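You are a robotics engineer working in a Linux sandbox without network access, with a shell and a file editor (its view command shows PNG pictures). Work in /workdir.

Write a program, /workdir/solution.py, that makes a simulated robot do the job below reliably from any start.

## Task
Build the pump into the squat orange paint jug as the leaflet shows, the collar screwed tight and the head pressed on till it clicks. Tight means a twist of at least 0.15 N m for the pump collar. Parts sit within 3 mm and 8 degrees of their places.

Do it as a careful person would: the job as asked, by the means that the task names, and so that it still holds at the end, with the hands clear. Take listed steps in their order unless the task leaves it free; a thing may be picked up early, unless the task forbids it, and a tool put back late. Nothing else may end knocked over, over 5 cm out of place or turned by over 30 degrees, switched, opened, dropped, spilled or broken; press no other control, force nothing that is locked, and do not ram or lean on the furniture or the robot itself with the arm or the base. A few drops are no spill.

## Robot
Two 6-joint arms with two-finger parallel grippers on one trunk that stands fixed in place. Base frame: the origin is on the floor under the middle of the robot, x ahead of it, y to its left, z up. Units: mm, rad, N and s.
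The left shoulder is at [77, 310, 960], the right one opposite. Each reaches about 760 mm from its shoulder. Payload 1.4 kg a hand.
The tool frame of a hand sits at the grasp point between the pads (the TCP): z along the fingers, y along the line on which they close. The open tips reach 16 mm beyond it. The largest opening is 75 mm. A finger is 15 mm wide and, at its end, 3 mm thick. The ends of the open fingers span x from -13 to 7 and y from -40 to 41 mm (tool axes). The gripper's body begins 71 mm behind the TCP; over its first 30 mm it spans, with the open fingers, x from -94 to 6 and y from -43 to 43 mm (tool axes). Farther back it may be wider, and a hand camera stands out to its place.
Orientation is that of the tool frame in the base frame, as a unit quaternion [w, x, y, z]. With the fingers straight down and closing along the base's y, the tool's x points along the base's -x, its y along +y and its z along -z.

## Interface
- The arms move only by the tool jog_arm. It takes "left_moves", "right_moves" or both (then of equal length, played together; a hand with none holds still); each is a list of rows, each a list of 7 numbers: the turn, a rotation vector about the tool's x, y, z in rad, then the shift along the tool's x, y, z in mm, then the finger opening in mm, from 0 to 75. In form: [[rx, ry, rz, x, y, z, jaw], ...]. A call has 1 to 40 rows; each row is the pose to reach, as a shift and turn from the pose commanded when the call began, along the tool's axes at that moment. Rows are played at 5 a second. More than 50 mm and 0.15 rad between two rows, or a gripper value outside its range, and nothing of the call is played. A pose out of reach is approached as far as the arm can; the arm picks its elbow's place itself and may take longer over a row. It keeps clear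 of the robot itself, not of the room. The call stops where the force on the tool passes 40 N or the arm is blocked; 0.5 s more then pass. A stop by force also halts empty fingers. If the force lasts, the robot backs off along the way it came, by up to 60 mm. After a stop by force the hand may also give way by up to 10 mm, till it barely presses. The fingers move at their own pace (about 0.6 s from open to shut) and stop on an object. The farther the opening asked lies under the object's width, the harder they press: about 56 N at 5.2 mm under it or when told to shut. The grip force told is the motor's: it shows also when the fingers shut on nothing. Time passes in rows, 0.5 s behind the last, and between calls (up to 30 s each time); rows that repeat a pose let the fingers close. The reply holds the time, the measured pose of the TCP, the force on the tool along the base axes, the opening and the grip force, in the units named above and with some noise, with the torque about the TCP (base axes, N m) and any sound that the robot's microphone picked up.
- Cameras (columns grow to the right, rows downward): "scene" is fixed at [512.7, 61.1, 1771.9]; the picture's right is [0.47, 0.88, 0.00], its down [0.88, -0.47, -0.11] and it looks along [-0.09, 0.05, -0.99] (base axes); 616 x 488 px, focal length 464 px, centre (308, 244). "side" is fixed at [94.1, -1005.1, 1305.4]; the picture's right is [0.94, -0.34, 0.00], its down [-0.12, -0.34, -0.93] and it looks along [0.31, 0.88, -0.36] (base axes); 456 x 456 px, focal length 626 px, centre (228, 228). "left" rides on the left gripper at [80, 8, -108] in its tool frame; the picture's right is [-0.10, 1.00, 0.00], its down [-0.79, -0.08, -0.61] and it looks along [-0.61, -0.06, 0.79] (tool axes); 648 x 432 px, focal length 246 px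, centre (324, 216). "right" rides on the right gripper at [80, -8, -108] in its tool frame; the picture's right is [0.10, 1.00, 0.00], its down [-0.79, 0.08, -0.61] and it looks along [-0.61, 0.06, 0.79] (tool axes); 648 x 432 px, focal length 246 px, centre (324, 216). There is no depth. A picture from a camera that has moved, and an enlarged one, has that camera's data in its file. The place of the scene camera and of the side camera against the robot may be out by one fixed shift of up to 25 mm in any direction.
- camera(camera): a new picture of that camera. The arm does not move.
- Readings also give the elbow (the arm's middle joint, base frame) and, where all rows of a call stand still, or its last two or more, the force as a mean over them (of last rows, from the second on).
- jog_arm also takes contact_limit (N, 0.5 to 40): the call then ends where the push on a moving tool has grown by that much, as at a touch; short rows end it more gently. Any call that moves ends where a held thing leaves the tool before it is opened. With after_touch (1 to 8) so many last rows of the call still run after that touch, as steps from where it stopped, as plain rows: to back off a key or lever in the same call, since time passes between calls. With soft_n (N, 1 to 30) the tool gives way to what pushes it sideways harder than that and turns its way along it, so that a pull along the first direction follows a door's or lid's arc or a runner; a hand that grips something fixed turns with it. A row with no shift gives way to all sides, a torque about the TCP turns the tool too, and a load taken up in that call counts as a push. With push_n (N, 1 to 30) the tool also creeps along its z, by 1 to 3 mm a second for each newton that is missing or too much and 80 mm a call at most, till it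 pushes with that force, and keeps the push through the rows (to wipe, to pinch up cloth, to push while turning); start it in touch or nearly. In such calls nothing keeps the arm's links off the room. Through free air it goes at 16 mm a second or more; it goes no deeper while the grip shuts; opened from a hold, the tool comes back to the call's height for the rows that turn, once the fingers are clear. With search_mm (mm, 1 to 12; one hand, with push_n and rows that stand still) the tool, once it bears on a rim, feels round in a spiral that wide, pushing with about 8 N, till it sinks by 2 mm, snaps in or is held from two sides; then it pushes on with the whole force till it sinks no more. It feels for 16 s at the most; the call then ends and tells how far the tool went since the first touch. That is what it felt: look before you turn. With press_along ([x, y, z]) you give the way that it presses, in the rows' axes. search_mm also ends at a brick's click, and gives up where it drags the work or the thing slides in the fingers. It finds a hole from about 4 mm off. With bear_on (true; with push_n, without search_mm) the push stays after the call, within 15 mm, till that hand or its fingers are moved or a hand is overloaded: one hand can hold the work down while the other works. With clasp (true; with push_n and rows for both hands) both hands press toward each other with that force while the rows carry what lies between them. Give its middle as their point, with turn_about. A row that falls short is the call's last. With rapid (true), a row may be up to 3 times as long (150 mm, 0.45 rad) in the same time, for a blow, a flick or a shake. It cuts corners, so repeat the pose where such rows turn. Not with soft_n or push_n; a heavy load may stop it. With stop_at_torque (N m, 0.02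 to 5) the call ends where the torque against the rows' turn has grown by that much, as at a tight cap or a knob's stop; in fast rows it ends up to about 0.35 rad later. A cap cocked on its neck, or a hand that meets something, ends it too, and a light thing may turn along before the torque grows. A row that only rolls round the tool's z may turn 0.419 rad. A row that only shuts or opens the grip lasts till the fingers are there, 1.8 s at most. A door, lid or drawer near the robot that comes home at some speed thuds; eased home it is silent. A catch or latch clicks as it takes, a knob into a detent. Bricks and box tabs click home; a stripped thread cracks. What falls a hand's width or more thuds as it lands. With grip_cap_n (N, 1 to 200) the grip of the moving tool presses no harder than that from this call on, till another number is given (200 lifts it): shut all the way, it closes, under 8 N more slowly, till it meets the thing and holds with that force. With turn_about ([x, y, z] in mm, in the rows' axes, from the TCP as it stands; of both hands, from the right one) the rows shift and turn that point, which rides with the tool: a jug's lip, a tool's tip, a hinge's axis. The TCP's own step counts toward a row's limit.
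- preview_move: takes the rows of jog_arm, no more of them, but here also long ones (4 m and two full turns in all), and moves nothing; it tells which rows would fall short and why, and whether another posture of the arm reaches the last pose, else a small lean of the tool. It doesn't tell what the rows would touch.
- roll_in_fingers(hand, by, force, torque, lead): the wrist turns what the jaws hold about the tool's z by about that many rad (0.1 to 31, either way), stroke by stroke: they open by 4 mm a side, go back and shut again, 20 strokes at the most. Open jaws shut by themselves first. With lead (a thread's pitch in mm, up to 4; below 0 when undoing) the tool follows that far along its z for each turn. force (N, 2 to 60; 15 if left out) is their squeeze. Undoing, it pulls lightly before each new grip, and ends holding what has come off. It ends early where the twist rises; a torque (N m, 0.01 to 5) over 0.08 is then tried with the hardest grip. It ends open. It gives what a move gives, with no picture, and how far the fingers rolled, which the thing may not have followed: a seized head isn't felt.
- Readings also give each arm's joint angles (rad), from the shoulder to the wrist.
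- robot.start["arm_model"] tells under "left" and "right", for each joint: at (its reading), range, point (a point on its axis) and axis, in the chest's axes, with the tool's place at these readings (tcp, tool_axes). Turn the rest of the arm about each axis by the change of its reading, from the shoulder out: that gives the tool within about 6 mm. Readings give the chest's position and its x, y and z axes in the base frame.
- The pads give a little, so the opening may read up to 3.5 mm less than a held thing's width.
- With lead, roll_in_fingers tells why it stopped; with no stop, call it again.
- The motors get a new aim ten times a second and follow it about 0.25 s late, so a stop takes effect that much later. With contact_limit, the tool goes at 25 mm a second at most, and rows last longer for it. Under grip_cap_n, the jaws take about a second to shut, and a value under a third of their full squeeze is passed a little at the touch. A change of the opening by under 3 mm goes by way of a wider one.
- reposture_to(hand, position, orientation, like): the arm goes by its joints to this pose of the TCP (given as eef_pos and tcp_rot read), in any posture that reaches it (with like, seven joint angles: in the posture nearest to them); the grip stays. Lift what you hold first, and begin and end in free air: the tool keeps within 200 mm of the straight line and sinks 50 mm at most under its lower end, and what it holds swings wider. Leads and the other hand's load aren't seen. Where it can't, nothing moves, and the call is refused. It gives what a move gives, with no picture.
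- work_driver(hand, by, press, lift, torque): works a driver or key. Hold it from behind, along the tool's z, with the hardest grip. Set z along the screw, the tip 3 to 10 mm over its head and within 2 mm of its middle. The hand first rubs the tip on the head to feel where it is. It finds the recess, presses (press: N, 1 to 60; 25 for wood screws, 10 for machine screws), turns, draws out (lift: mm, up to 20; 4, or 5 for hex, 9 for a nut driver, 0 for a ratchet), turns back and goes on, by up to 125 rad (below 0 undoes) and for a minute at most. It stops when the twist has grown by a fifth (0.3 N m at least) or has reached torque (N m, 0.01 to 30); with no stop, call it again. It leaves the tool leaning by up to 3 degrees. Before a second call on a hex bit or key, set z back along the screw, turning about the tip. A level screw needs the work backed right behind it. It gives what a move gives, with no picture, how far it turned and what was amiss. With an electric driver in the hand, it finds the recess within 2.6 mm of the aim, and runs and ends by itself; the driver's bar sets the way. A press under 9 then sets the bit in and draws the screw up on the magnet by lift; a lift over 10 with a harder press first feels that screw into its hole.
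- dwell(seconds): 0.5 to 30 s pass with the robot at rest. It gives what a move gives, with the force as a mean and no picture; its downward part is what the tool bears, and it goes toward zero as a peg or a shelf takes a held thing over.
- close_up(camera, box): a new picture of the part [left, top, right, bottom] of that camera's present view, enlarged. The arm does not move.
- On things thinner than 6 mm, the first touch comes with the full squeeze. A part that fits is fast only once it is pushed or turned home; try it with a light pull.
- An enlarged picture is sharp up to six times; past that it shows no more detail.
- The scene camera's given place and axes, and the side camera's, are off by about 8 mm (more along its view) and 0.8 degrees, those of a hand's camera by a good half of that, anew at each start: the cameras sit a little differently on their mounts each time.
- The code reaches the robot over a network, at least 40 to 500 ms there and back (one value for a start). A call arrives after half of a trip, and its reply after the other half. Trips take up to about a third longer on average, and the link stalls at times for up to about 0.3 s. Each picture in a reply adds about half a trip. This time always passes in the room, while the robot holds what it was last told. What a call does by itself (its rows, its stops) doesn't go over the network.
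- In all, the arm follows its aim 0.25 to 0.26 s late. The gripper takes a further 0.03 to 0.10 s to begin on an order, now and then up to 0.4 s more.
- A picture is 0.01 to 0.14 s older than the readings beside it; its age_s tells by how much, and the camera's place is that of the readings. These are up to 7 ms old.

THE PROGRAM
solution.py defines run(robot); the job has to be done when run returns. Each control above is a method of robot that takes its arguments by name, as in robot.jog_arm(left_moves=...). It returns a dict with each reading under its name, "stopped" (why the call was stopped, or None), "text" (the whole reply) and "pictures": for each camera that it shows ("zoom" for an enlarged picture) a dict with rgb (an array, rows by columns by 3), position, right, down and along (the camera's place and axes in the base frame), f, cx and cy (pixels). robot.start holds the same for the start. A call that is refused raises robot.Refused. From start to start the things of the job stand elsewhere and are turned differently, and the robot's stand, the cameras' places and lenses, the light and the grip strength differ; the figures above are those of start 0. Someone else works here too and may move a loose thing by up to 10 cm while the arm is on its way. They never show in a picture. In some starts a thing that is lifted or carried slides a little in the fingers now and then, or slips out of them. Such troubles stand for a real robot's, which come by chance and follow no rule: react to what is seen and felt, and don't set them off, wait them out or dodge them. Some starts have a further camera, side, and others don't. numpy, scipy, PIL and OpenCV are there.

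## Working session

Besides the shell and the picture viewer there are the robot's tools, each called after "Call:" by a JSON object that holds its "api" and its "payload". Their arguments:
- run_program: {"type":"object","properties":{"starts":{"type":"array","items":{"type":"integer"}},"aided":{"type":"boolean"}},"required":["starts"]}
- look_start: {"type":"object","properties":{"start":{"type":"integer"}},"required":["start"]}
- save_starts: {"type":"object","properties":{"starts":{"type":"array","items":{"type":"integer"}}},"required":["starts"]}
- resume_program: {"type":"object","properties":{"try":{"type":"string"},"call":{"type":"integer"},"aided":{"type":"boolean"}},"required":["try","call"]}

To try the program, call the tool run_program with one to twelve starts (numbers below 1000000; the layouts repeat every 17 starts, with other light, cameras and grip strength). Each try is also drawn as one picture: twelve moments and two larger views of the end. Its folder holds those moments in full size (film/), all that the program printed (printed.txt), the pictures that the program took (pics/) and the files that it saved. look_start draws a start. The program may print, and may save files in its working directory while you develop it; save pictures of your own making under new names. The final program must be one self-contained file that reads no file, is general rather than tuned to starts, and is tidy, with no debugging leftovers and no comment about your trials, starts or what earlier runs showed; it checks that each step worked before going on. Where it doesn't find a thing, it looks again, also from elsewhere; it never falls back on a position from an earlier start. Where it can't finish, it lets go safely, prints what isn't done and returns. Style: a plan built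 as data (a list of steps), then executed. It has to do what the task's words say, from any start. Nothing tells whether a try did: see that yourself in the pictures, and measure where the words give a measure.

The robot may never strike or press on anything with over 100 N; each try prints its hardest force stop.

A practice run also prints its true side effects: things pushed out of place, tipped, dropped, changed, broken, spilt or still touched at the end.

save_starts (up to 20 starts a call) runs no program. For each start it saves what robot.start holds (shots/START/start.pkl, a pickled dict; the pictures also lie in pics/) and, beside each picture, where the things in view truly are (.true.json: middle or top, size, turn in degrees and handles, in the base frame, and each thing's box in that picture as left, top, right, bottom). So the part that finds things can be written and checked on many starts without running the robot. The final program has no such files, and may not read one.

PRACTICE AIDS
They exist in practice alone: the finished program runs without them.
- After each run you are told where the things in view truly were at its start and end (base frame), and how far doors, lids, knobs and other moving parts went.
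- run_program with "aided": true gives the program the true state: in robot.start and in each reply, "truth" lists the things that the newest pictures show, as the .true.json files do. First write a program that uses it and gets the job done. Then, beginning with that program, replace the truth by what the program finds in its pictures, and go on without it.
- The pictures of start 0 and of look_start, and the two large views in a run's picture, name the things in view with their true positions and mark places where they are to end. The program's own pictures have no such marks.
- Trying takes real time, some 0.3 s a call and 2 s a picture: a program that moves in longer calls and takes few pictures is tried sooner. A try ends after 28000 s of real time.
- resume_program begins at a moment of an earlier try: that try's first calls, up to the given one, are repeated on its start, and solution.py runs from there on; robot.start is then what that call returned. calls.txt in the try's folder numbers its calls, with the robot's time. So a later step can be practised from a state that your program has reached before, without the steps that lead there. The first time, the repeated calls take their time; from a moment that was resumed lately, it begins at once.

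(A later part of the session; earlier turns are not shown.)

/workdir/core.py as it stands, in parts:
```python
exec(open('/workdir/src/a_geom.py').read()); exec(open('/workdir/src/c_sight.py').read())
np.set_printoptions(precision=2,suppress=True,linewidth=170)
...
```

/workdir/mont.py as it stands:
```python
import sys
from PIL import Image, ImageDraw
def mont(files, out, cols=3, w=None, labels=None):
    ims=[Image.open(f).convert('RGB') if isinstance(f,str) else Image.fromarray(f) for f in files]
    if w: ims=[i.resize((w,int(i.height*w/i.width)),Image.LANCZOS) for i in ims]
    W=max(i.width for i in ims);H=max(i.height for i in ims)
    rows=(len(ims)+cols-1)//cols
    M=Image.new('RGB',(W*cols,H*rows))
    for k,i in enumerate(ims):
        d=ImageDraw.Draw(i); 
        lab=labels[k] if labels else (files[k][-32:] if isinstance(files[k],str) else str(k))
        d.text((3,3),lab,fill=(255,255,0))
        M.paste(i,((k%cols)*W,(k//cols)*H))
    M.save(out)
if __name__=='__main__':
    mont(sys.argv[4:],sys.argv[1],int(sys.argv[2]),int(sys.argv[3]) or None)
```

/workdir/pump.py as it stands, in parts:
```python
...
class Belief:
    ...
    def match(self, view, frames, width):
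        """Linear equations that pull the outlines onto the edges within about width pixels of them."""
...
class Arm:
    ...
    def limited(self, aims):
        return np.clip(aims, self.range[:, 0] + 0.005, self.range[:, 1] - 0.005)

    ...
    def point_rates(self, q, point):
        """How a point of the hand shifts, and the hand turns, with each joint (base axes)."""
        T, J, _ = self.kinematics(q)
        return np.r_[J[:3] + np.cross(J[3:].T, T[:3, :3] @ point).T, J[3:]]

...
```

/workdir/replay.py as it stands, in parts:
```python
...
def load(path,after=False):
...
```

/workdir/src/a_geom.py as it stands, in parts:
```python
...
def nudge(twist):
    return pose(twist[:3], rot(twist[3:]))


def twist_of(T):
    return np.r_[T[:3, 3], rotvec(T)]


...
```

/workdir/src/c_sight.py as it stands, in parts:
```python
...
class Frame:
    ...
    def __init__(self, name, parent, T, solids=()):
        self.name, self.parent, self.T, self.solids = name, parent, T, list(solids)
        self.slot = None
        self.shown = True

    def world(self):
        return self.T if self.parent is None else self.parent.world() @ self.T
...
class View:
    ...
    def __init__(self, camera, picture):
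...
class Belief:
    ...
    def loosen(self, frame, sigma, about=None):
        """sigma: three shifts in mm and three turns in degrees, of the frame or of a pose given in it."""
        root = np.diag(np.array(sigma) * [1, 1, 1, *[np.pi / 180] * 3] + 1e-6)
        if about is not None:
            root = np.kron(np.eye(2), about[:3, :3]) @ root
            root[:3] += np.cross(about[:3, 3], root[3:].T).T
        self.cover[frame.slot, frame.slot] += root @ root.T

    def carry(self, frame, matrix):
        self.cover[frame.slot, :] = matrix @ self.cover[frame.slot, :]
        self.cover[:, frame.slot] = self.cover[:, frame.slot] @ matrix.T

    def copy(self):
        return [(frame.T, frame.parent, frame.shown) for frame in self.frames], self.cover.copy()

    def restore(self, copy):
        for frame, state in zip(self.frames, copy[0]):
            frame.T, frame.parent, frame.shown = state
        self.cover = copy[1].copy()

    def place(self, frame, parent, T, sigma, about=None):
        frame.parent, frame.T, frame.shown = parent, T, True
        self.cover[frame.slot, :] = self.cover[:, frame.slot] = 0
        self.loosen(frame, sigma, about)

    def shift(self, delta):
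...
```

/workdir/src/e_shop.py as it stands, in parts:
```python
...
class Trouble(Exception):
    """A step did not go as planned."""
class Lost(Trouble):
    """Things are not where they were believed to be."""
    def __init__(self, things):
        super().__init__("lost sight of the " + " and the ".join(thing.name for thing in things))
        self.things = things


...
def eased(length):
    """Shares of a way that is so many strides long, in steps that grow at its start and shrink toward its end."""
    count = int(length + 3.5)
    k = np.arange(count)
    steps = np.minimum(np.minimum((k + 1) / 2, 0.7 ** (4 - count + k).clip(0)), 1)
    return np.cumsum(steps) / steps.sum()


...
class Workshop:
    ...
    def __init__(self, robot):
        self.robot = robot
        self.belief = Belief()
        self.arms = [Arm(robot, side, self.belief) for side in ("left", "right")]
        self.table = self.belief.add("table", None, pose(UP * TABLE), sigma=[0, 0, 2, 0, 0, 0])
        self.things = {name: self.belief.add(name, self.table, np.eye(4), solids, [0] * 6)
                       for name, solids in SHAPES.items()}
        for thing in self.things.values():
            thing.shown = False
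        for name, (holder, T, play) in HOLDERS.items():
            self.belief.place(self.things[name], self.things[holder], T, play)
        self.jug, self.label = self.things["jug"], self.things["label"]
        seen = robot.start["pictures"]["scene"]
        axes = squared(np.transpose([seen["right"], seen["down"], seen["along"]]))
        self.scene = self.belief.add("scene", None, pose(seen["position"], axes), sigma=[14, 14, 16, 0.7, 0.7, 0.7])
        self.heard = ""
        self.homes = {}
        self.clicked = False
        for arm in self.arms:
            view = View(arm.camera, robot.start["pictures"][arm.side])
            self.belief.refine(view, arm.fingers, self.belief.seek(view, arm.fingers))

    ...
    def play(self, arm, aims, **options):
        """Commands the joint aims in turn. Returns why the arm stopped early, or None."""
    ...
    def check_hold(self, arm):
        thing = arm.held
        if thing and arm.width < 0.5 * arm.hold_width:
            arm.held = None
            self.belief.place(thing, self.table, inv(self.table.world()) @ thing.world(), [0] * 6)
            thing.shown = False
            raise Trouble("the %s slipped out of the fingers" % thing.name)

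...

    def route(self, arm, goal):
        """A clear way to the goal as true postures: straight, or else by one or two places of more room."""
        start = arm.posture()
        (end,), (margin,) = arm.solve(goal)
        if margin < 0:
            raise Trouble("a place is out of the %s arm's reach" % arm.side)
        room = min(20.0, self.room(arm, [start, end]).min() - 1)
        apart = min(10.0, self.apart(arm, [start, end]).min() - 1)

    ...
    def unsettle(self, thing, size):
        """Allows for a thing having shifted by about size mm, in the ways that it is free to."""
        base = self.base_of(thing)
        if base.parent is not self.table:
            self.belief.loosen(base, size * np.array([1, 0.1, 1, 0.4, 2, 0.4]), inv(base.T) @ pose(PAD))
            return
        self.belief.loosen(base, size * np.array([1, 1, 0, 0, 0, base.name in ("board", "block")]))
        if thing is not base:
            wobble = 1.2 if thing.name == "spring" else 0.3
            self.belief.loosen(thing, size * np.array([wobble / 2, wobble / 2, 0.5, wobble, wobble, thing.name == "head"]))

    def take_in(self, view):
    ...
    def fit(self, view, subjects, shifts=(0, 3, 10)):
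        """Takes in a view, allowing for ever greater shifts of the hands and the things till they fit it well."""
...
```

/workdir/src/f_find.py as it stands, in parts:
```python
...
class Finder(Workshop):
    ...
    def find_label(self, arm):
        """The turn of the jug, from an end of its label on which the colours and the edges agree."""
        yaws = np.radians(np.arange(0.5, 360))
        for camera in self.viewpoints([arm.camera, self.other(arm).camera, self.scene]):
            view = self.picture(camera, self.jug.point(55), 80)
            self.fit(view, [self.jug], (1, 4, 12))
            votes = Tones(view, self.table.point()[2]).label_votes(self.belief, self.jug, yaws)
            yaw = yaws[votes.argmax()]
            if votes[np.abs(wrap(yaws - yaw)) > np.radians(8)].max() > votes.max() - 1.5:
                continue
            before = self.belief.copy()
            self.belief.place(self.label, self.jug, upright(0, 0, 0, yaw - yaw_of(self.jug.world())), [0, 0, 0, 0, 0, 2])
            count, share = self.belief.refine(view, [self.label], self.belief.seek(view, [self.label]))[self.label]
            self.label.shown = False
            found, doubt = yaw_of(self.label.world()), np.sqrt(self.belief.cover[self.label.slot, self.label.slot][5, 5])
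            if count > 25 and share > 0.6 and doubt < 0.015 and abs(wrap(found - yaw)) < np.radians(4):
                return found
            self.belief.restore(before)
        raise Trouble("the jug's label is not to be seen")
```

```bash
cd /workdir && awk '/===== 6/,/===== 8/' runs/032_start1023/dev.log | grep -v "^p[0-9]\|settle\|jaws" | cut -c1-190 | grep -v " drive " | head -50
```

```text
===== 6 screw the collar down
STROKE collar left lean 65 yaw 16 asked -115 gets -85
  #233 bear l 30 push 6 asked [3.5 8.9 0. ] err [ 1.  -1.1 -9.4] F [-1.5 -0.6  4.7] T10 [-0.5  2.1  0.6] w 47.3
  #234 bear l 3 push 3 asked [0. 0. 0.] err [ 0.2 -0.7  2.5] F [-0.6 -0.4 -0.3] T10 [-0.1  1.4 -0.1] w 47.3
  #242 bear l 30 push 6 asked [5.7 9.9 0. ] err [-2.7 -1.1 -3.2] F [-3.2  0.8  5.3] T10 [-3.6  3.1  0.7] w 46.7
  #243 bear l 3 push 3 asked [0. 0. 0.] err [-0.6 -2.1  3.3] F [0.  0.  0.4] T10 [-0.1 -0.8 -0.2] w 46.7
  #253 bear l 30 push 6 asked [6.2 8.1 0. ] err [-3.4 -0.1 -3.4] F [-3.2  0.4  4.3] T10 [-3.1  1.4 -0.1] w 45.9
  #254 bear l 3 push 3 asked [0. 0. 0.] err [-0.3 -1.5  3. ] F [-2.3  0.4  0.7] T10 [-1.8 -0.4  0.4] w 45.9
  #262 bear l 30 push 6 asked [ 7.5 10.7  0. ] err [-4.1 -0.3 -3.8] F [-1.1 -0.7  6.2] T10 [-1.7  3.7  0.6] w 46.7
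  #263 bear l 3 push 3 asked [0. 0. 0.] err [ 0.2 -1.1  3.1] F [-3.4  1.6  0.2] T10 [-1.1 -1.5  0.2] w 46.7
  #270 bear l 30 push 6 asked [5.8 9.7 0. ] err [-3.1 -0.6 -4.3] F [-2.   0.   6.6] T10 [-2.   3.   0.4] w 47.3
  #271 bear l 3 push 3 asked [0. 0. 0.] err [-0.1 -1.7  3.2] F [-0.7  0.3  0.6] T10 [ 0.2 -0.3  0. ] w 47.3
  #278 bear l 30 push 6 asked [6.1 8.7 0. ] err [-3.4 -0.7 -3.9] F [-2.7  0.   5.6] T10 [-2.2  2.4  0.4] w 47.3
  #279 bear l 3 push 3 asked [0. 0. 0.] err [-0.5 -2.8  2.8] F [-4.1  0.8  1. ] T10 [-0.3 -0.7 -0.5] w 47.3
  #289 bear l 30 push 6 asked [7.  9.9 0. ] err [-3.5 -0.5 -3.8] F [-2.   0.   6.4] T10 [-2.3  2.7  0. ] w 46.4
  #290 bear l 3 push 3 asked [0. 0. 0.] err [ 0.3 -1.1  2.8] F [-0.8  2.1  2.3] T10 [ 1.9 -2.   0.4] w 46.4
  #297 bear l 14 push 6 asked [0.7 3.7 0. ] err [-2.7  0.7 -5.2] F [ 1.6 -2.2  5.7] T10 [-2.3  1.6  1.7] w 45.8
  #298 bear l 3 push 3 asked [0. 0. 0.] err [-0.1 -0.8  2.6] F [ 0.4 -1.   0.5] T10 [ 0.7  1.4 -0.1] w 45.8
STATE collar world [596.5 -10.1 862. ] in jug [  0.1   0.1 121.8] tilt 1.3 yaw 10 truth None None None None jug None None
SAVED 6 at call 301
DONE 6 call 301 t 630.8 real 1344
===== 7 tighten the collar
STROKE collar right lean 50 yaw 61 asked -57 gets -57
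LABEL -107.7 sd 0.33 None
  #320 bear r 19 push 18 asked [-1.2  0.8  0. ] err [-0.2  2.1 -3.1] F [0.5 0.3 4.1] T10 [ 0.7 -2.2  2.6] w 46.8
LABEL -110.3 sd 0.32 None
PULL Tz 0.26 slip 2.6
  #322 bear r 19 push 18 asked [-1.3 -1.5  3.2] err [-0.   2.8 -4. ] F [4.2 2.5 3.7] T10 [ 0.1 -0.4  1.6] w 46.2
LABEL -117.0 sd 0.34 None
PULL Tz 0.16 slip 6.7
  #324 bear r 3 push 3 asked [0. 0. 0.] err [1.7 0.4 1.6] F [ 6.8  3.1 -0.1] T10 [-0.8  1.3  0.2] w 46.2
STATE collar world [613.1   7.6 862.5] in jug [  0.3  -0.1 121.6] tilt 0.5 yaw 10 truth None None None None jug None None
SAVED 7 at call 327
DONE 7 call 327 t 691.2 real 1443
===== 8 put the dose ring on the stem
```

```bash
cd /workdir && sed -n 149,215p runs/032_start1021/dev.log | cut -c1-210; cat runs/032_start1023/printed.txt | head; ls runs/032_start1023 | grep -v "^p[0-9]"
```

```text
===== 4 put the piston on the spring
GRIP piston left lean 60 yaw -39
  #132 drive l 17 asked [-77.3  72.1 -81.7] err [ 2.4 -0.2  1.2] F [ 3.1 -0.9 -1.3] w 41.6 q3 2.5
p057 #133 left f245 0.8s dtool [-1.4 -1.3  1.5] jug:56/0.96 barrel:30/0.89 piston:78/0.94 collar:66/0.92 ring:34/0.93 head:54/0.86 board:272/0.96 block:42/0.93 leftF:71/0.98 leftF:70/0.95
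  #134 drive l 9 asked [ -0.9   0.4 -33. ] err [-1.2  0.4 -2.2] F [-0.9  0.8  2.1] w 26.4 q3 2.5
  #134 settle l True calls 1 from [ 0.8 -0.5 33. ] left [-1.2  0.5 -2.3] tol 2.0 2.5
p058 #135 left f667 1.0s dtool [0.8 1.4 0.5] jug:131/0.93 barrel:49/0.99 piston:161/0.99 collar:95/0.94 head:126/0.88 board:262/0.97 block:118/0.85 leftF:113/0.95 leftF:99/0.98
  #136 drive l 6 asked [  0.3  -1.9 -16. ] err [-1.4  1.  -2.1] F [-0.5  0.8  1.7] w 26.4 q3 2.6
  #137 settle l True calls 2 from [-0.3  2.  15.9] left [0.4 0.1 0.1] tol 1.5 2.5
p059 #138 left f862 1.0s dtool [-1.  -0.4  0.1] jug:120/0.89 barrel:84/0.97 piston:159/0.98 head:157/0.89 board:188/0.98 block:141/0.87 leftF:166/0.95 leftF:146/0.97
  #141 settle l True calls 3 from [-0.3 -0.4  5.4] left [-0.4 -0.8 -0.5] tol 1.0 1.0
  #142 jaws l 0 -> 11.2 F [ 0.3  0.1 -0.3] grip 23.5
  #143 drive l 10 asked [-0. -0. 40.] err [-0.6 -0.4  0.8] F [-0.2 -0.5 -2. ] w 11.2 q3 2.5
p060 #144 left f742 1.0s dtool [ 0.3  0.2 -0.3] held [-0.3  0.1  0.  -0.2 -0.8  0.4] jug:126/0.94 barrel:17/0.92 piston:230/0.93 collar:62/0.95 head:139/0.90 board:301/0.93 block:129/0.88 leftF:85/0.92 leftF:74
  #145 drive r 29 asked [-308.9 -360.8   39.2] err [ 2.1 -3.2  4.9] F [ 0.6 -1.2  0.3] w 32.7 q3 2.1
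  #146 drive l 27 asked [ 174.2 -181.   118.4] err [-2.1  0.5  0.5] F [-3.8  3.2 -0.6] w 11.2 q3 1.1
p061 #147 left f245 0.7s dtool [ 0.8 -3.4 -5.3] held [-0.6  0.   1.1  0.1  1.3 -0.1] jug:27/0.92 barrel:175/0.93 piston:93/0.98 leftF:62/0.98 leftF:62/0.98
  #148 drive r 23 asked [262.4 263.4 -23. ] err [-0.5  2.2 -2.6] F [-2.5 -1.2 -0.3] w 74.9 q3 1.1
p062 #149 right f245 1.0s dtool [ 1.1 -4.3  0.4] held [ 0.8  0.  -2.   0.  -1.1 -0. ] jug:83/0.95 barrel:87/0.93 piston:46/0.95 board:214/0.98 leftF:22/0.95 leftF:43/0.94 rightF:70/0.97 rightF:73/0.97
p063 #150 right f1071 0.4s dtool [-0.1 -0.3  0.2] held [-0.2 -0.   0.2 -0.   0.1  0. ] barrel:214/0.96 piston:209/0.96 leftF:24/0.88 leftF:82/0.87 rightF:74/0.88 rightF:106/0.90
  #151 drive l 5 asked [  0.    3.7 -13.8] err [ 0.3 -1.5  0.6] F [ 2.8 -2.2  0.5] w 11.2 q3 1.2
  #156 settle l True calls 6 from [-0.7 -3.  13.7] left [ 0.6 -0.2  1.3] tol 0.6 2.0
p064 #157 right f1473 1.1s dtool [ 0.   0.4 -0.1] held [ 0.   0.  -0.1 -0.   0.2  0. ] jug:185/0.95 barrel:366/0.96 piston:220/0.94
p065 #158 left f884 1.0s dtool [-1.3 -1.8  0.8] held [-0.2 -0.1  0.4  0.1  0.1 -0.2] jug:95/0.83 barrel:503/0.95 piston:214/0.93
  #161 settle l True calls 3 from [-1.7 -3.4  1.7] left [ 0.   0.3 -0.5] tol 0.6 2.0
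p066 #162 right f1473 1.3s dtool [0.1 0.2 0. ] held [-0.  0.  0.  0. -0. -0.] jug:185/0.96 barrel:360/0.97 piston:221/0.92
p067 #163 left f884 1.2s dtool [ 0.1  0.7 -0.2] held [-0.  -0.   0.2  0.  -0.  -0. ] jug:122/0.78 barrel:450/0.93 piston:218/0.92
  #164 settle l True calls 1 from [ 0.5  0.9 -0.5] left [0.3 0.1 0.3] tol 0.6 2.0
p068 #165 right f1473 1.3s dtool [0.1 0.1 0. ] held [-0.  0.  0.  0. -0. -0.] jug:185/0.95 barrel:369/0.97 piston:219/0.95
p069 #166 left f884 1.3s dtool [ 0.3  0.5 -0.1] held [ 0.  -0.   0.  -0.   0.1 -0. ] jug:122/0.81 barrel:449/0.94 piston:215/0.92
  #172 settle l True calls 6 from [0.8 0.6 0.4] left [ 0.5 -0.4  1.1] tol 0.6 2.0
p070 #173 right f1473 1.2s dtool [-0.   0.1  0. ] held [ 0.1 -0.  -0.2 -0.   0.  -0. ] jug:186/0.96 barrel:369/0.97 piston:218/0.94
p071 #174 left f889 0.8s dtool [-0.5 -0.9  0.2] held [-0.2 -0.   0.1  0.   0.1 -0. ] jug:102/0.79 barrel:451/0.95 piston:216/0.93
  #175 settle l True calls 1 from [-0.7 -1.3  0.9] left [0.3 0.1 1.4] tol 0.6 2.0
p072 #176 right f1473 1.0s dtool [0.1 0.1 0.1] held [-0.   0.   0.   0.  -0.1 -0. ] jug:177/0.96 barrel:388/0.97 piston:219/0.94
p073 #177 left f889 1.1s dtool [ 0.  -0.2  0.1] held [-0.  -0.  -0.   0.   0.1 -0. ] jug:105/0.81 barrel:478/0.94 piston:212/0.92
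  #178 bear l 6 push 0 asked [ -0.8   1.2 -14.1] err [ 1.1 -2.9  8.3] F [ 3.2 -1.9  1. ] T10 [0.2 0.1 0.1] w 11.2
p074 #179 right f1140 1.0s dtool [-0.2 -0.  -0.1] held [-0.2  0.  -0.7  0.  -0.2 -0.1] jug:9/0.99 barrel:175/0.84 piston:193/0.95 leftF:30/0.89 leftF:113/0.96 rightF:54/0.88 rightF:83/0.88
SINK piston 155.1 -14.0 -> 148.8 off 3.6 tilt 1.2
  #180 bear l 6 push 0 asked [  0.5   2.8 -13.8] err [ 0.9 -2.8 12.8] F [-3.9  1.7  1.7] T10 [ 0.9  1.  -0.1] w 11.2
p075 #181 right f1161 1.0s dtool [-0.1 -0.1 -0.4] held [ 0.   0.  -0.1  0.1  0.  -0.1] jug:11/0.94 barrel:170/0.66 piston:192/0.95 leftF:30/0.89 leftF:112/0.96 rightF:43/0.82 rightF:83/0.88
p076 #181 right f1161 0.8s dtool [ 1.  -0.5  2.5] held [-0.4  0.1 -0.3  0.8 -0.1 -1.4] jug:8/0.77 barrel:163/0.79 piston:209/0.96 leftF:29/0.89 leftF:111/0.95 rightF:43/0.82 rightF:83/0.88
CATCH piston 148.8 -14.0 -> 152.1 off 4.4 tilt 2.7
  #182 bear l 4 push 0 asked [0.  0.  7.2] err [ 0.5 -0.9 -1. ] F [-0.3  0.8 -0.9] T10 [-0.2 -0.3  0.1] w 11.2
p077 #183 right f1473 1.2s dtool [0.2 0.7 0.4] held [-0.1 -0.   0.3  0.1  0.2 -0.2] jug:209/0.48 barrel:456/0.69 piston:232/0.94
p078 #183 right f1473 0.9s dtool [-1.4  0.5 -0. ] held [ 0.8 -0.  -0.5  0.2  0.6 -0.4] jug:186/0.61 barrel:453/0.97 piston:233/0.94
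  #185 settle l True calls 2 from [ 3.4 -4.3  0.8] left [ 0.4 -0.1 -0.9] tol 0.6 2.0
p079 #186 right f1473 0.8s dtool [-0.3 -0.   0.1] held [ 0.   0.  -0.2  0.1  0.1 -0.1] jug:225/0.66 barrel:448/0.97 piston:220/0.92
p080 #187 left f869 1.2s dtool [-1.3 -0.7  0.4] held [-0.3  0.4  1.5 -0.7 -0.1  1.5] jug:138/0.59 barrel:515/0.91 piston:214/0.92
  #190 settle l True calls 3 from [ 0.9  0.7 -0.3] left [ 0.3 -0.2 -0.2] tol 0.6 2.0
p081 #191 right f1473 1.0s dtool [-0.1 -0.   0.1] held [ 0.  -0.1  0.2 -0.1 -0.   0.1] jug:226/0.65 barrel:441/0.96 piston:222/0.92
p082 #192 left f884 1.1s dtool [-0.2 -0.   0. ] held [ 0.  -0.1  0.  -0.1 -0.1  0.1] jug:131/0.55 barrel:513/0.93 piston:218/0.92
  #193 bear l 6 push 0 asked [ -0.2   0.4 -14. ] err [ 2.  -1.2  8.5] F [0.1 0.1 3.6] T10 [ 0.3  0.9 -0.2] w 11.2
p083 #194 right f1161 0.9s dtool [-0.3  0.2 -0.4] held [-0.2 -0.  -0.8 -0.1 -0.1  0.1] barrel:187/0.61 piston:189/0.95 leftF:31/0.90 leftF:114/0.96 rightF:43/0.82 rightF:83/0.88
p084 #194 right f1161 0.9s dtool [ 0.7 -0.1  1.5] held [-0.6  0.1 -1.   0.6 -0.3 -1. ] jug:7/0.72 barrel:191/0.85 piston:186/0.95 leftF:30/0.90 leftF:114/0.96 rightF:43/0.82 rightF:83/0.88
CATCH piston 156.1 -14.0 -> 153.1 off 3.1 tilt 1.8
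  #195 bear l 5 push 0 asked [0.  0.  8.3] err [-0.4  0.4 -2.7] F [-0.5 -0.3 -2.4] T10 [-0.4 -0.3 -0.1] w 11.2
p085 #196 right f1473 1.0s dtool [ 0.3 -0.1  0.4] held [-0.1  0.   0.2  0.2  0.1 -0.3] jug:200/0.45 barrel:449/0.50 piston:234/0.93
p086 #196 right f1473 0.8s dtool [-2.3  0.5 -1.6] held [ 1.7 -0.  -0.4  0.4  0.9 -0.6] jug:193/0.48 barrel:439/0.95 piston:234/0.93
  #200 settle l True calls 4 from [ 1.7 -1.8 -0.9] left [-0.7  0.1 -0.2] tol 0.6 2.0
p087 #201 right f1473 0.8s dtool [-0.3 -0.2  0.3] held [-0.   0.  -0.1  0.1 -0.1 -0.1] jug:223/0.50 barrel:464/0.95 piston:218/0.94
p088 #202 left f874 1.1s dtool [-1.1  0.5 -0.9] held [-1.1  0.3  1.2 -0.7 -0.4  1.4] jug:159/0.56 barrel:523/0.90 piston:207/0.88
p089 #202 left f874 0.9s dtool [-0.7  0.5 -0. ] held [-1.2 -0.2  1.8 -1.1 -0.3  1.9] jug:156/0.62 barrel:522/0.92 piston:209/0.92
p090 #202 left f874 1.2s dtool [ 0.3 -0.3  0.9] held [-1.6 -0.4  2.9 -1.3  0.1  1.9] jug:161/0.62 barrel:520/0.92 piston:206/0.92
  #203 settle l True calls 1 from [1.3 2.  0. ] left [-0.   0.2 -0. ] tol 0.6 2.0
p091 #204 right f1473 1.3s dtool [ 0.9 -1.2  2.7] held [ 0.3  0.1 -1.1  0.  -0.5 -0. ] jug:244/0.57 barrel:455/0.96 piston:224/0.95
p092 #205 left f891 1.1s dtool [ 0.1 -0.4  0.1] held [ 0.1 -0.  -0.  -0.   0.1  0. ] jug:105/0.70 barrel:529/0.93 piston:217/0.92
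finished: calls 444 t 937.1 real 1864
calls.txt
dev.log
film
film.png
pics
printed.txt
solution.py
state_0.pkl
state_1.pkl
state_10.pkl
state_11.pkl
state_2.pkl
state_3.pkl
state_4.pkl
state_5.pkl
state_6.pkl
state_7.pkl
state_8.pkl
state_9.pkl
```

```bash
cd /workdir && tail -n 22 runs/032_start1020/dev.log | cut -c1-230; tail -n 8 runs/032_start1020/calls.txt | cut -c1-300; grep -l "left the tool\|slipped" runs/*/dev.log; grep -h STATE runs/03[12]*/dev.log | awk '{print}' | sed 's/truth.*//' | sort -k2,2 | awk '{printf "%s | ", $0; if (NR%1==0) print ""}' | sed 's/world \[[^]]*\]//' | python3 -c "
import sys,re,collections,numpy as np
D=collections.defaultdict(list)
for l in sys.stdin:
    m=re.match(r'STATE (\w+)\s+in jug \[([^]]*)\] tilt ([\d.]+)',l)
    if m: D[m[1]].append([*map(float,m[2].split()),float(m[3])])
np.set_printoptions(precision=2,suppress=True)
for k,v in D.items():
    v=np.array(v); print(k,len(v),'med',np.median(v,0),'rms xy',np.sqrt((v[:,:2]**2).mean()).round(2),'sd z',v[:,2].std().round(2),'max tilt',v[:,3].max())
"
```

```text
p017 #32 right f1473 0.9s dtool [-0.1  0.3  0.2] held [-0.  -0.   0.2 -0.  -0.2  0. ] jug:480/0.98 barrel:238/0.96 rightF:23/0.95
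p018 #33 left f747 0.5s dtool [-2.4 -2.5  1.1] held [ 0.  -0.   0.6  0.  -0.2 -0.1] jug:182/0.97 barrel:292/0.98
  #34 drive l 5 asked [  2.4   4.1 -11.8] err [-1.3 -1.7  0.6] F [-0.6  0.2  0.6] w 25.3 q3 1.3
  #38 settle l True calls 5 from [-1.7 -3.7 11.9] left [-0.2  0.   1.4] tol 0.7 2.0
p019 #39 right f1473 1.1s dtool [0.2 0.1 0.4] held [ 0.  -0.   0.5 -0.   0.   0. ] jug:426/0.98 barrel:218/0.97 rightF:22/0.95
p020 #40 left f776 0.7s dtool [-0.1 -2.   0.4] held [ 0.   0.  -1.   0.  -0.  -0.1] jug:355/0.96 barrel:279/0.97
  #41 settle l True calls 1 from [-0.4 -1.3  0.6] left [-0.3 -0.6  0. ] tol 0.7 2.0
p021 #42 right f1473 0.7s dtool [-0.  0. -0.] held [-0.1  0.  -0.1 -0.   0.1  0. ] jug:426/0.98 barrel:216/0.98 rightF:22/0.95
p022 #43 left f774 0.7s dtool [ 0.  -0.2  0.2] held [ 0.1 -0.  -0.   0.  -0.  -0. ] jug:356/0.97 barrel:272/0.97
  #44 bear l 6 push 0 asked [  0.7   1.4 -14. ] err [-0.1 -0.2  1.6] F [-1.  -0.6  2.2] T10 [0.3 0.1 0.3] w 25.3
p023 #45 right f1166 1.0s dtool [ 0.   0.1 -0. ] held [-1.4  0.  -0.4  0.1  0.1 -0.1] jug:224/0.98 barrel:413/0.95 leftF:62/0.93 rightF:122/0.94
SINK barrel 75.7 -14.0 -> 64.7 off 0.4 tilt 0.3
  #46 bear l 6 push 0 asked [ -0.    0.2 -14. ] err [-0.6 -0.2  1.4] F [ 0.  -0.4  1.1] T10 [0.5 0.2 0.2] w 25.3
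p024 #47 right f1337 0.8s dtool [-0.  0. -0.] held [ 0.   0.   0.1 -0.1 -0.   0.2] jug:256/0.97 barrel:411/0.96 leftF:9/0.97 leftF:88/0.98 rightF:93/0.92
SINK barrel 64.7 -14.0 -> 52.1 off 0.7 tilt 0.4
  #48 EVENT jog_arm ['stopped in row 8 (left hand): the held thing left the tool; the commanded pose is now the measured one']
TROUBLE call 48 pic 25 Trouble('the barrel slipped out of the fingers')
  #49 jaws l 14.0 -> 14.2 F [0.2 0.3 0.2] grip 0.1
GRIP barrel right lean 55 yaw 20
  #50 drive l 35 asked [-302.6  469.2   56.8] err [ 0.5  0.7 -2.2] F [ 1.7 -0.1  0.9] w 14.2 q3 2.1
  #51 drive r 14 asked [52.2 90.5 30.2] err [-3.8 -1.7 -4.6] F [-0.6  0.6 -0.8] w 55.9 q3 1.4
p025 #52 right f245 0.7s dtool [ 0.1  2.6 -3.1] jug:155/0.83 rightF:68/1.00 rightF:70/0.98
45 93.3 s close_up
46 96.8 s jog_arm
47 97.1 s close_up
48 100.5 s jog_arm
49 101.8 s jog_arm
50 113.8 s jog_arm
51 118.2 s jog_arm
52 118.5 s camera
runs/032_start1020/dev.log
ball 22 med [ 0.  0. 74.  0.] rms xy 0.0 sd z 0.0 max tilt 0.0
barrel 22 med [-0.45 -0.4  12.3   0.1 ] rms xy 0.56 sd z 0.08 max tilt 0.1
collar 51 med [  0.   -0.1 122.1   0.2] rms xy 0.33 sd z 3.45 max tilt 9.1
head 32 med [  0.35  -0.1  183.3    1.  ] rms xy 0.43 sd z 0.29 max tilt 1.9
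piston 17 med [  0.2  -0.4 125.5   0.2] rms xy 0.6 sd z 0.75 max tilt 0.3
ring 17 med [  0.4  -0.2 153.6   0.2] rms xy 0.45 sd z 0.13 max tilt 0.6
spring 19 med [ 0.  0. 91.  0.] rms xy 0.0 sd z 0.0 max tilt 0.0
```

```bash
cd /workdir && grep -h "^CATCH" runs/03[012]*/dev.log | awk '{print $2}' | sort | uniq -c; grep -H "^CATCH \(barrel\|collar\|spring\|ring\|ball\)" runs/03[012]*/dev.log | sed 's/runs.//;s/.dev.log//' | cut -c1-90 | head -60; grep -h "^\(CATCH\|SINK\) head" runs/03[12]*/dev.log | awk '{printf "%s>%s ", $3, $6}'
```

```text
      1 ball
      4 barrel
     41 collar
     25 piston
      1 ring
     19 spring
031_start101:CATCH collar 137.6 -11.1 -> 132.8 off 1.6 tilt 0.6
031_start101:CATCH collar 138.0 -11.5 -> 133.8 off 3.2 tilt 1.3
031_start101:CATCH collar 133.0 -6.5 -> 133.0 off 2.3 tilt 0.9
031_start101:CATCH collar 138.6 -12.1 -> 138.0 off 6.4 tilt 0.8
031_start101:CATCH collar 137.4 -10.9 -> 134.1 off 1.6 tilt 0.6
031_start101:CATCH collar 137.7 -11.2 -> 134.4 off 1.5 tilt 0.3
031_start101:CATCH collar 139.1 -12.6 -> 134.2 off 1.7 tilt 0.5
031_start101:CATCH collar 137.7 -11.2 -> 133.9 off 1.9 tilt 0.4
031_start101:CATCH collar 139.0 -12.5 -> 134.3 off 2.1 tilt 0.4
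031_start101:CATCH collar 139.6 -13.1 -> 134.0 off 2.0 tilt 0.9
031_start13:CATCH spring 152.2 -14.0 -> 148.6 off 0.9 tilt 0.5
031_start14:CATCH barrel 54.3 -14.0 -> 54.8 off 1.8 tilt 2.1
031_start14:CATCH barrel 18.5 -4.5 -> 16.8 off 0.5 tilt 0.2
031_start14:CATCH barrel 54.2 -14.0 -> 54.6 off 1.6 tilt 1.6
031_start14:CATCH ball 152.9 -3.9 -> 152.4 off 1.5 tilt 0.4
031_start14:CATCH spring 147.7 -14.0 -> 146.0 off 0.9 tilt 1.0
031_start14:CATCH spring 153.9 -14.0 -> 148.1 off 2.6 tilt 2.2
031_start14:CATCH spring 148.1 -14.0 -> 149.5 off 1.6 tilt 7.1
031_start14:CATCH spring 154.4 -14.0 -> 149.9 off 1.5 tilt 1.5
031_start14:CATCH spring 154.8 -14.0 -> 150.2 off 2.7 tilt 0.3
031_start14:CATCH spring 151.1 -14.0 -> 147.9 off 3.1 tilt 2.1
031_start14:CATCH spring 155.3 -14.0 -> 151.0 off 3.5 tilt 6.8
031_start14:CATCH spring 155.7 -14.0 -> 152.6 off 1.6 tilt 1.1
031_start14:CATCH spring 155.2 -14.0 -> 149.9 off 4.4 tilt 6.1
031_start14:CATCH spring 136.1 -5.6 -> 135.1 off 4.0 tilt 2.1
031_start15:CATCH collar 133.9 -7.4 -> 133.9 off 2.2 tilt 0.6
031_start15:CATCH collar 137.7 -11.2 -> 133.8 off 2.3 tilt 0.4
031_start17:CATCH spring 152.8 -14.0 -> 152.4 off 0.3 tilt 0.7
031_start17:CATCH spring 153.6 -14.0 -> 153.2 off 1.2 tilt 0.3
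031_start17:CATCH spring 152.9 -14.0 -> 151.7 off 1.8 tilt 2.1
031_start19:CATCH collar 137.8 -11.3 -> 133.8 off 2.1 tilt 1.1
031_start19:CATCH ring 184.9 -14.0 -> 179.6 off 0.4 tilt 1.0
031_start203:CATCH collar 139.2 -12.7 -> 135.9 off 3.2 tilt 3.6
031_start203:CATCH collar 138.1 -11.6 -> 133.9 off 1.6 tilt 0.5
031_start203:CATCH collar 138.9 -12.4 -> 133.9 off 1.8 tilt 0.8
031_start203:CATCH collar 133.5 -7.0 -> 133.5 off 1.4 tilt 0.5
031_start203:CATCH collar 138.8 -12.3 -> 133.4 off 1.5 tilt 0.2
031_start26:CATCH collar 138.8 -12.3 -> 134.1 off 1.4 tilt 0.5
031_start26:CATCH collar 138.9 -12.4 -> 134.1 off 1.5 tilt 0.9
031_start26:CATCH collar 138.1 -11.6 -> 134.1 off 1.3 tilt 0.7
031_start26:CATCH collar 138.4 -11.9 -> 134.0 off 1.5 tilt 0.6
031_start26:CATCH collar 138.2 -11.7 -> 133.9 off 1.6 tilt 0.6
031_start28:CATCH collar 139.4 -12.9 -> 134.1 off 1.5 tilt 0.5
032_start1022:CATCH collar 138.7 -12.2 -> 133.7 off 2.1 tilt 0.6
032_start1022:CATCH collar 133.1 -6.6 -> 133.3 off 1.9 tilt 0.7
032_start1023:CATCH collar 138.1 -11.6 -> 133.9 off 1.6 tilt 0.6
032_start1023:CATCH collar 137.7 -11.2 -> 133.9 off 1.6 tilt 0.7
032_start1024:CATCH collar 138.7 -12.2 -> 134.2 off 1.7 tilt 0.5
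032_start1024:CATCH collar 140.0 -13.5 -> 134.2 off 1.8 tilt 0.2
032_start1025:CATCH spring 153.3 -14.0 -> 148.3 off 1.0 tilt 1.1
032_start1025:CATCH spring 153.3 -14.0 -> 150.8 off 4.3 tilt 2.3
032_start1025:CATCH collar 134.3 -7.8 -> 133.6 off 1.2 tilt 0.7
032_start1025:CATCH collar 138.5 -12.0 -> 134.1 off 1.8 tilt 0.6
032_start1026:CATCH collar 137.9 -11.4 -> 136.7 off 3.0 tilt 0.9
032_start1026:CATCH collar 136.2 -9.7 -> 134.5 off 2.7 tilt 1.0
032_start1028:CATCH spring 154.6 -14.0 -> 149.0 off 1.2 tilt 1.1
032_start1028:CATCH spring 147.1 -14.0 -> 149.3 off 2.0 tilt 1.4
032_start1028:CATCH collar 137.4 -10.9 -> 134.8 off 3.0 tilt 1.1
032_start1028:CATCH collar 138.1 -11.6 -> 133.4 off 0.8 tilt 0.5
032_start1029:CATCH collar 137.4 -10.9 -> 136.5 off 2.8 tilt 1.1
199.6>193.6 198.9>193.8 197.8>195.0 198.9>194.3 199.9>194.2 199.6>194.1 198.8>194.0 200.6>194.3 199.5>194.1 200.2>193.6 199.9>194.0 200.1>194.0 197.4>193.7 198.6>193.2 198.0>195.0 199.2>193.6 
```

```bash
cd /workdir && cat > t26.py <<'E'
from replay import *
import collections
D=collections.defaultdict(list)
J=None
for r in sorted(glob.glob('runs/032*')):
    last={}
    for p in sorted(glob.glob(r+'/p*.pkl')):
        d=pickle.load(open(p,'rb'))
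        if J is None: J,_,_=load(p); fr=J.belief.frames
        for name,(h,T0,_) in HOLDERS.items():
            T,par,sh=d['after'][0][fr.index(J.things[name])]
            if par is not None and fr[par].name==h and sh: last[name]=twist_of(inv(T0)@T)*[1,1,1,57.3,57.3,57.3]
    for k,v in last.items(): D[k].append(v)
np.set_printoptions(precision=2,suppress=True)
for k,v in D.items(): v=np.array(v); print(k,len(v),'mean',v.mean(0),'sd',v.std(0))
E
python3 t26.py
```

```text
barrel 12 mean [-0.09 -0.06  0.36 -0.16  0.06 -0.  ] sd [0.12 0.15 0.21 0.21 0.12 0.  ]
piston 12 mean [-0.09 -0.14  0.08 -0.07 -0.04 -0.  ] sd [0.16 0.16 0.11 0.14 0.13 0.  ]
spring 12 mean [ 0.34  0.08  0.1   0.42 -0.    0.  ] sd [0.27 0.18 0.14 0.31 0.37 0.  ]
ball 12 mean [ 0.2  -0.09 -0.41 -0.    0.02 -0.  ] sd [0.22 0.27 0.26 0.02 0.05 0.  ]
head 12 mean [ 0.18 -0.24  0.02 -0.57  0.13  0.23] sd [0.29 0.34 0.06 0.35 0.36 0.7 ]
```

```bash
cd /workdir && rm -rf src_old1 && mv src_old2 src_old1 && cp -r src src_old2 && python3 - <<'E'
import re
def sub(path,old,new,count=1):
    s=open(path).read()
    assert s.count(old)>=1,(path,old)
    assert count!=1 or s.count(old)==1,(path,old,s.count(old))
    open(path,'w').write(s.replace(old,new))
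C='src/c_sight.py'
sub(C,'''        self.slot = None
        self.shown = True
''','''        self.slot = None
        self.shown = True
        self.rest = None
''')
sub(C,'''        return [(frame.T, frame.parent, frame.shown) for frame in self.frames], self.cover.copy()''',
'''        return [(frame.T, frame.parent, frame.shown, frame.rest) for frame in self.frames], self.cover.copy()''')
sub(C,'''            frame.T, frame.parent, frame.shown = state''','''            frame.T, frame.parent, frame.shown, frame.rest = state''')
sub(C,'''        frame.parent, frame.T, frame.shown = parent, T, True
        self.cover[frame.slot, :] = self.cover[:, frame.slot] = 0
        self.loosen(frame, sigma, about)
''','''        frame.parent, frame.T, frame.shown, frame.rest = parent, T, True, (T, np.array(sigma), about)
        self.cover[frame.slot, :] = self.cover[:, frame.slot] = 0
        self.loosen(frame, sigma, about)

    def jostle(self, frame, share):
        """Shakes a frame within the play that it was placed with: a share of what was learned since is lost."""
        T, sigma, about = frame.rest
        keep = np.r_[np.full(5, np.sqrt(1 - share ** 2)), 1]
        frame.T = T @ nudge(keep * twist_of(inv(T) @ frame.T))
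        self.carry(frame, np.diag(keep))
        self.loosen(frame, share * sigma, about)
''')
S='src/e_shop.py'
sub(S,'''            wobble = 1.2 if thing.name == "spring" else 0.3
            self.belief.loosen(thing, size * np.array([wobble / 2, wobble / 2, 0.5, wobble, wobble, thing.name == "head"]))
''','''            self.belief.jostle(thing, min(size / 2, 1))
            self.belief.loosen(thing, max(size - 2, 0) * np.array([0.2, 0.2, 0.5, 0.5, 0.5, thing.name == "head"]), thing.rest[2])
''')
sub(S,'''            raise Trouble("the %s slipped out of the fingers" % thing.name)''','''            raise Lost([thing])''')
sub(S,'''    def route(self, arm, goal):''','''    def dip(self, arm, depth):
        """Moves the hand down or up by the shoulder alone, so that no other joint jerks it aside."""
        step = -np.eye(6)[1] * depth / arm.point_rates(arm.q, PAD)[2, 1]
        shares = np.r_[0, eased(abs(depth) / 4), 1]
        self.play(arm, arm.limited(arm.led(arm.q, np.sign(step)) + shares[:, None] * step))

    def route(self, arm, goal):''')
sub(S,'''        self.homes = {}
''','''        self.homes = {}
        self.missing = []
''')
sub(S,'''super().__init__("lost sight of the "''','''super().__init__("it has lost the "''')
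F='src/f_find.py'
sub(F,'''            self.fit(view, [self.jug], (1, 4, 12))
''','''            try:
                self.fit(view, [self.jug], (1, 4, 12))
            except Lost:
                continue
''')
sub(F,'''        raise Trouble("the jug's label is not to be seen")''','''        raise Lost([self.jug])''')
E
sed -n 1,30p runs/032_start1025/dev.log >/dev/null; grep -n -B12 "TROUBLE" runs/032_start1025/dev.log | cut -c1-200 | head -70
```

```text
397-  #353 drive r 8 asked [-0.  -0.  32.5] err [0.6 0.1 1.1] F [ 0.9 -0.4 -1. ] w 36.5 q3 1.4
398-p147 #354 left f1205 0.9s dtool [-0.4 -0.1  0.4] jug:9/1.00 piston:59/0.94 collar:361/0.98 ring:172/0.98 head:74/0.96 block:77/0.92
399-p148 #355 right f650 0.8s dtool [ 0.7 -0.3 -1.4] jug:16/0.97 piston:107/0.98 collar:351/0.96 ring:129/0.95 rightF:20/0.96 rightF:33/0.98
400-STATE ring world [544.2 -95.3 895.3] in jug [  0.6  -0.1 153.7] tilt 0.3 yaw 20 truth None None None None jug None None
401-SAVED 8 at call 355
402-DONE 8 call 355 t 718.3 real 1562
403-===== 9 press the head on till it clicks
404-p149 #356 left f757 0.8s dtool [-0.1 -0.3  0.2] jug:102/1.00 piston:23/1.00 collar:232/0.98 ring:79/0.97 head:46/0.98 block:48/0.96
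405-p150 #357 right f447 0.7s dtool [-0.1  0.1  0.3] jug:17/0.97 piston:73/0.98 collar:244/0.96 ring:87/0.97 board:29/1.00 rightF:61/0.98 rightF:70/0.97
406-p151 #358 scene f3036 0.6s dtool jug:23/0.34 collar:133/0.89
407-p152 #358 scene f3036 0.4s dtool jug:26/0.31 collar:133/0.89
408-p153 #358 scene f3036 0.4s dtool jug:27/0.30 collar:134/0.88
409:TROUBLE call 358 pic 154 Lost('lost sight of the jug')
410-  #359 bear r 5 push 0 asked [ 0.  0. 10.] err [-0.8 -0.4 -0.3] F [-0.7  0.  -1.1] T10 [ 0.7 -0.3 -0.1] w 36.5
411-p154 #360 scene f670 0.2s dtool jug:6/0.29 collar:35/0.94 board:75/0.72
412-SPOT jug scene False [543.5 -96.7 741.6] yaw -0 None
413-p155 #361 left f245 0.5s dtool [-0.  -0.2 -0.1] jug:32/1.01 piston:24/0.97 collar:73/0.96 ring:27/0.87 head:16/0.97 block:14/1.00 leftF:71/0.99 leftF:69/0.94
414-p156 #362 left f409 0.8s dtool [-0.   0.3  0. ] jug:54/1.00 piston:34/1.00 collar:124/0.96 ring:43/0.95 head:25/0.97 block:26/0.99 leftF:86/0.98 leftF:69/0.94
415-SPOT jug left True [543.6 -96.3 741.6] yaw -0 None
416-p157 #363 left f757 0.7s dtool [-0.  -0.4  0.2] jug:102/1.00 piston:23/1.00 collar:235/0.98 ring:79/0.97 head:45/0.99 block:48/0.96
417-p158 #364 right f454 0.9s dtool [0.1 0.2 0.3] jug:12/1.00 piston:74/0.98 collar:244/0.96 ring:86/0.95 board:23/1.00 rightF:57/0.98 rightF:68/0.97
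418-p159 #365 scene f3029 0.5s dtool jug:24/0.34 collar:151/0.91 ring:16/1.00
419-p160 #365 scene f3029 0.4s dtool jug:24/0.34 collar:149/0.91 ring:15/1.00
420-p161 #365 scene f3029 0.4s dtool jug:24/0.33 collar:149/0.90 ring:15/1.00
421:TROUBLE call 365 pic 162 Lost('lost sight of the jug')
```

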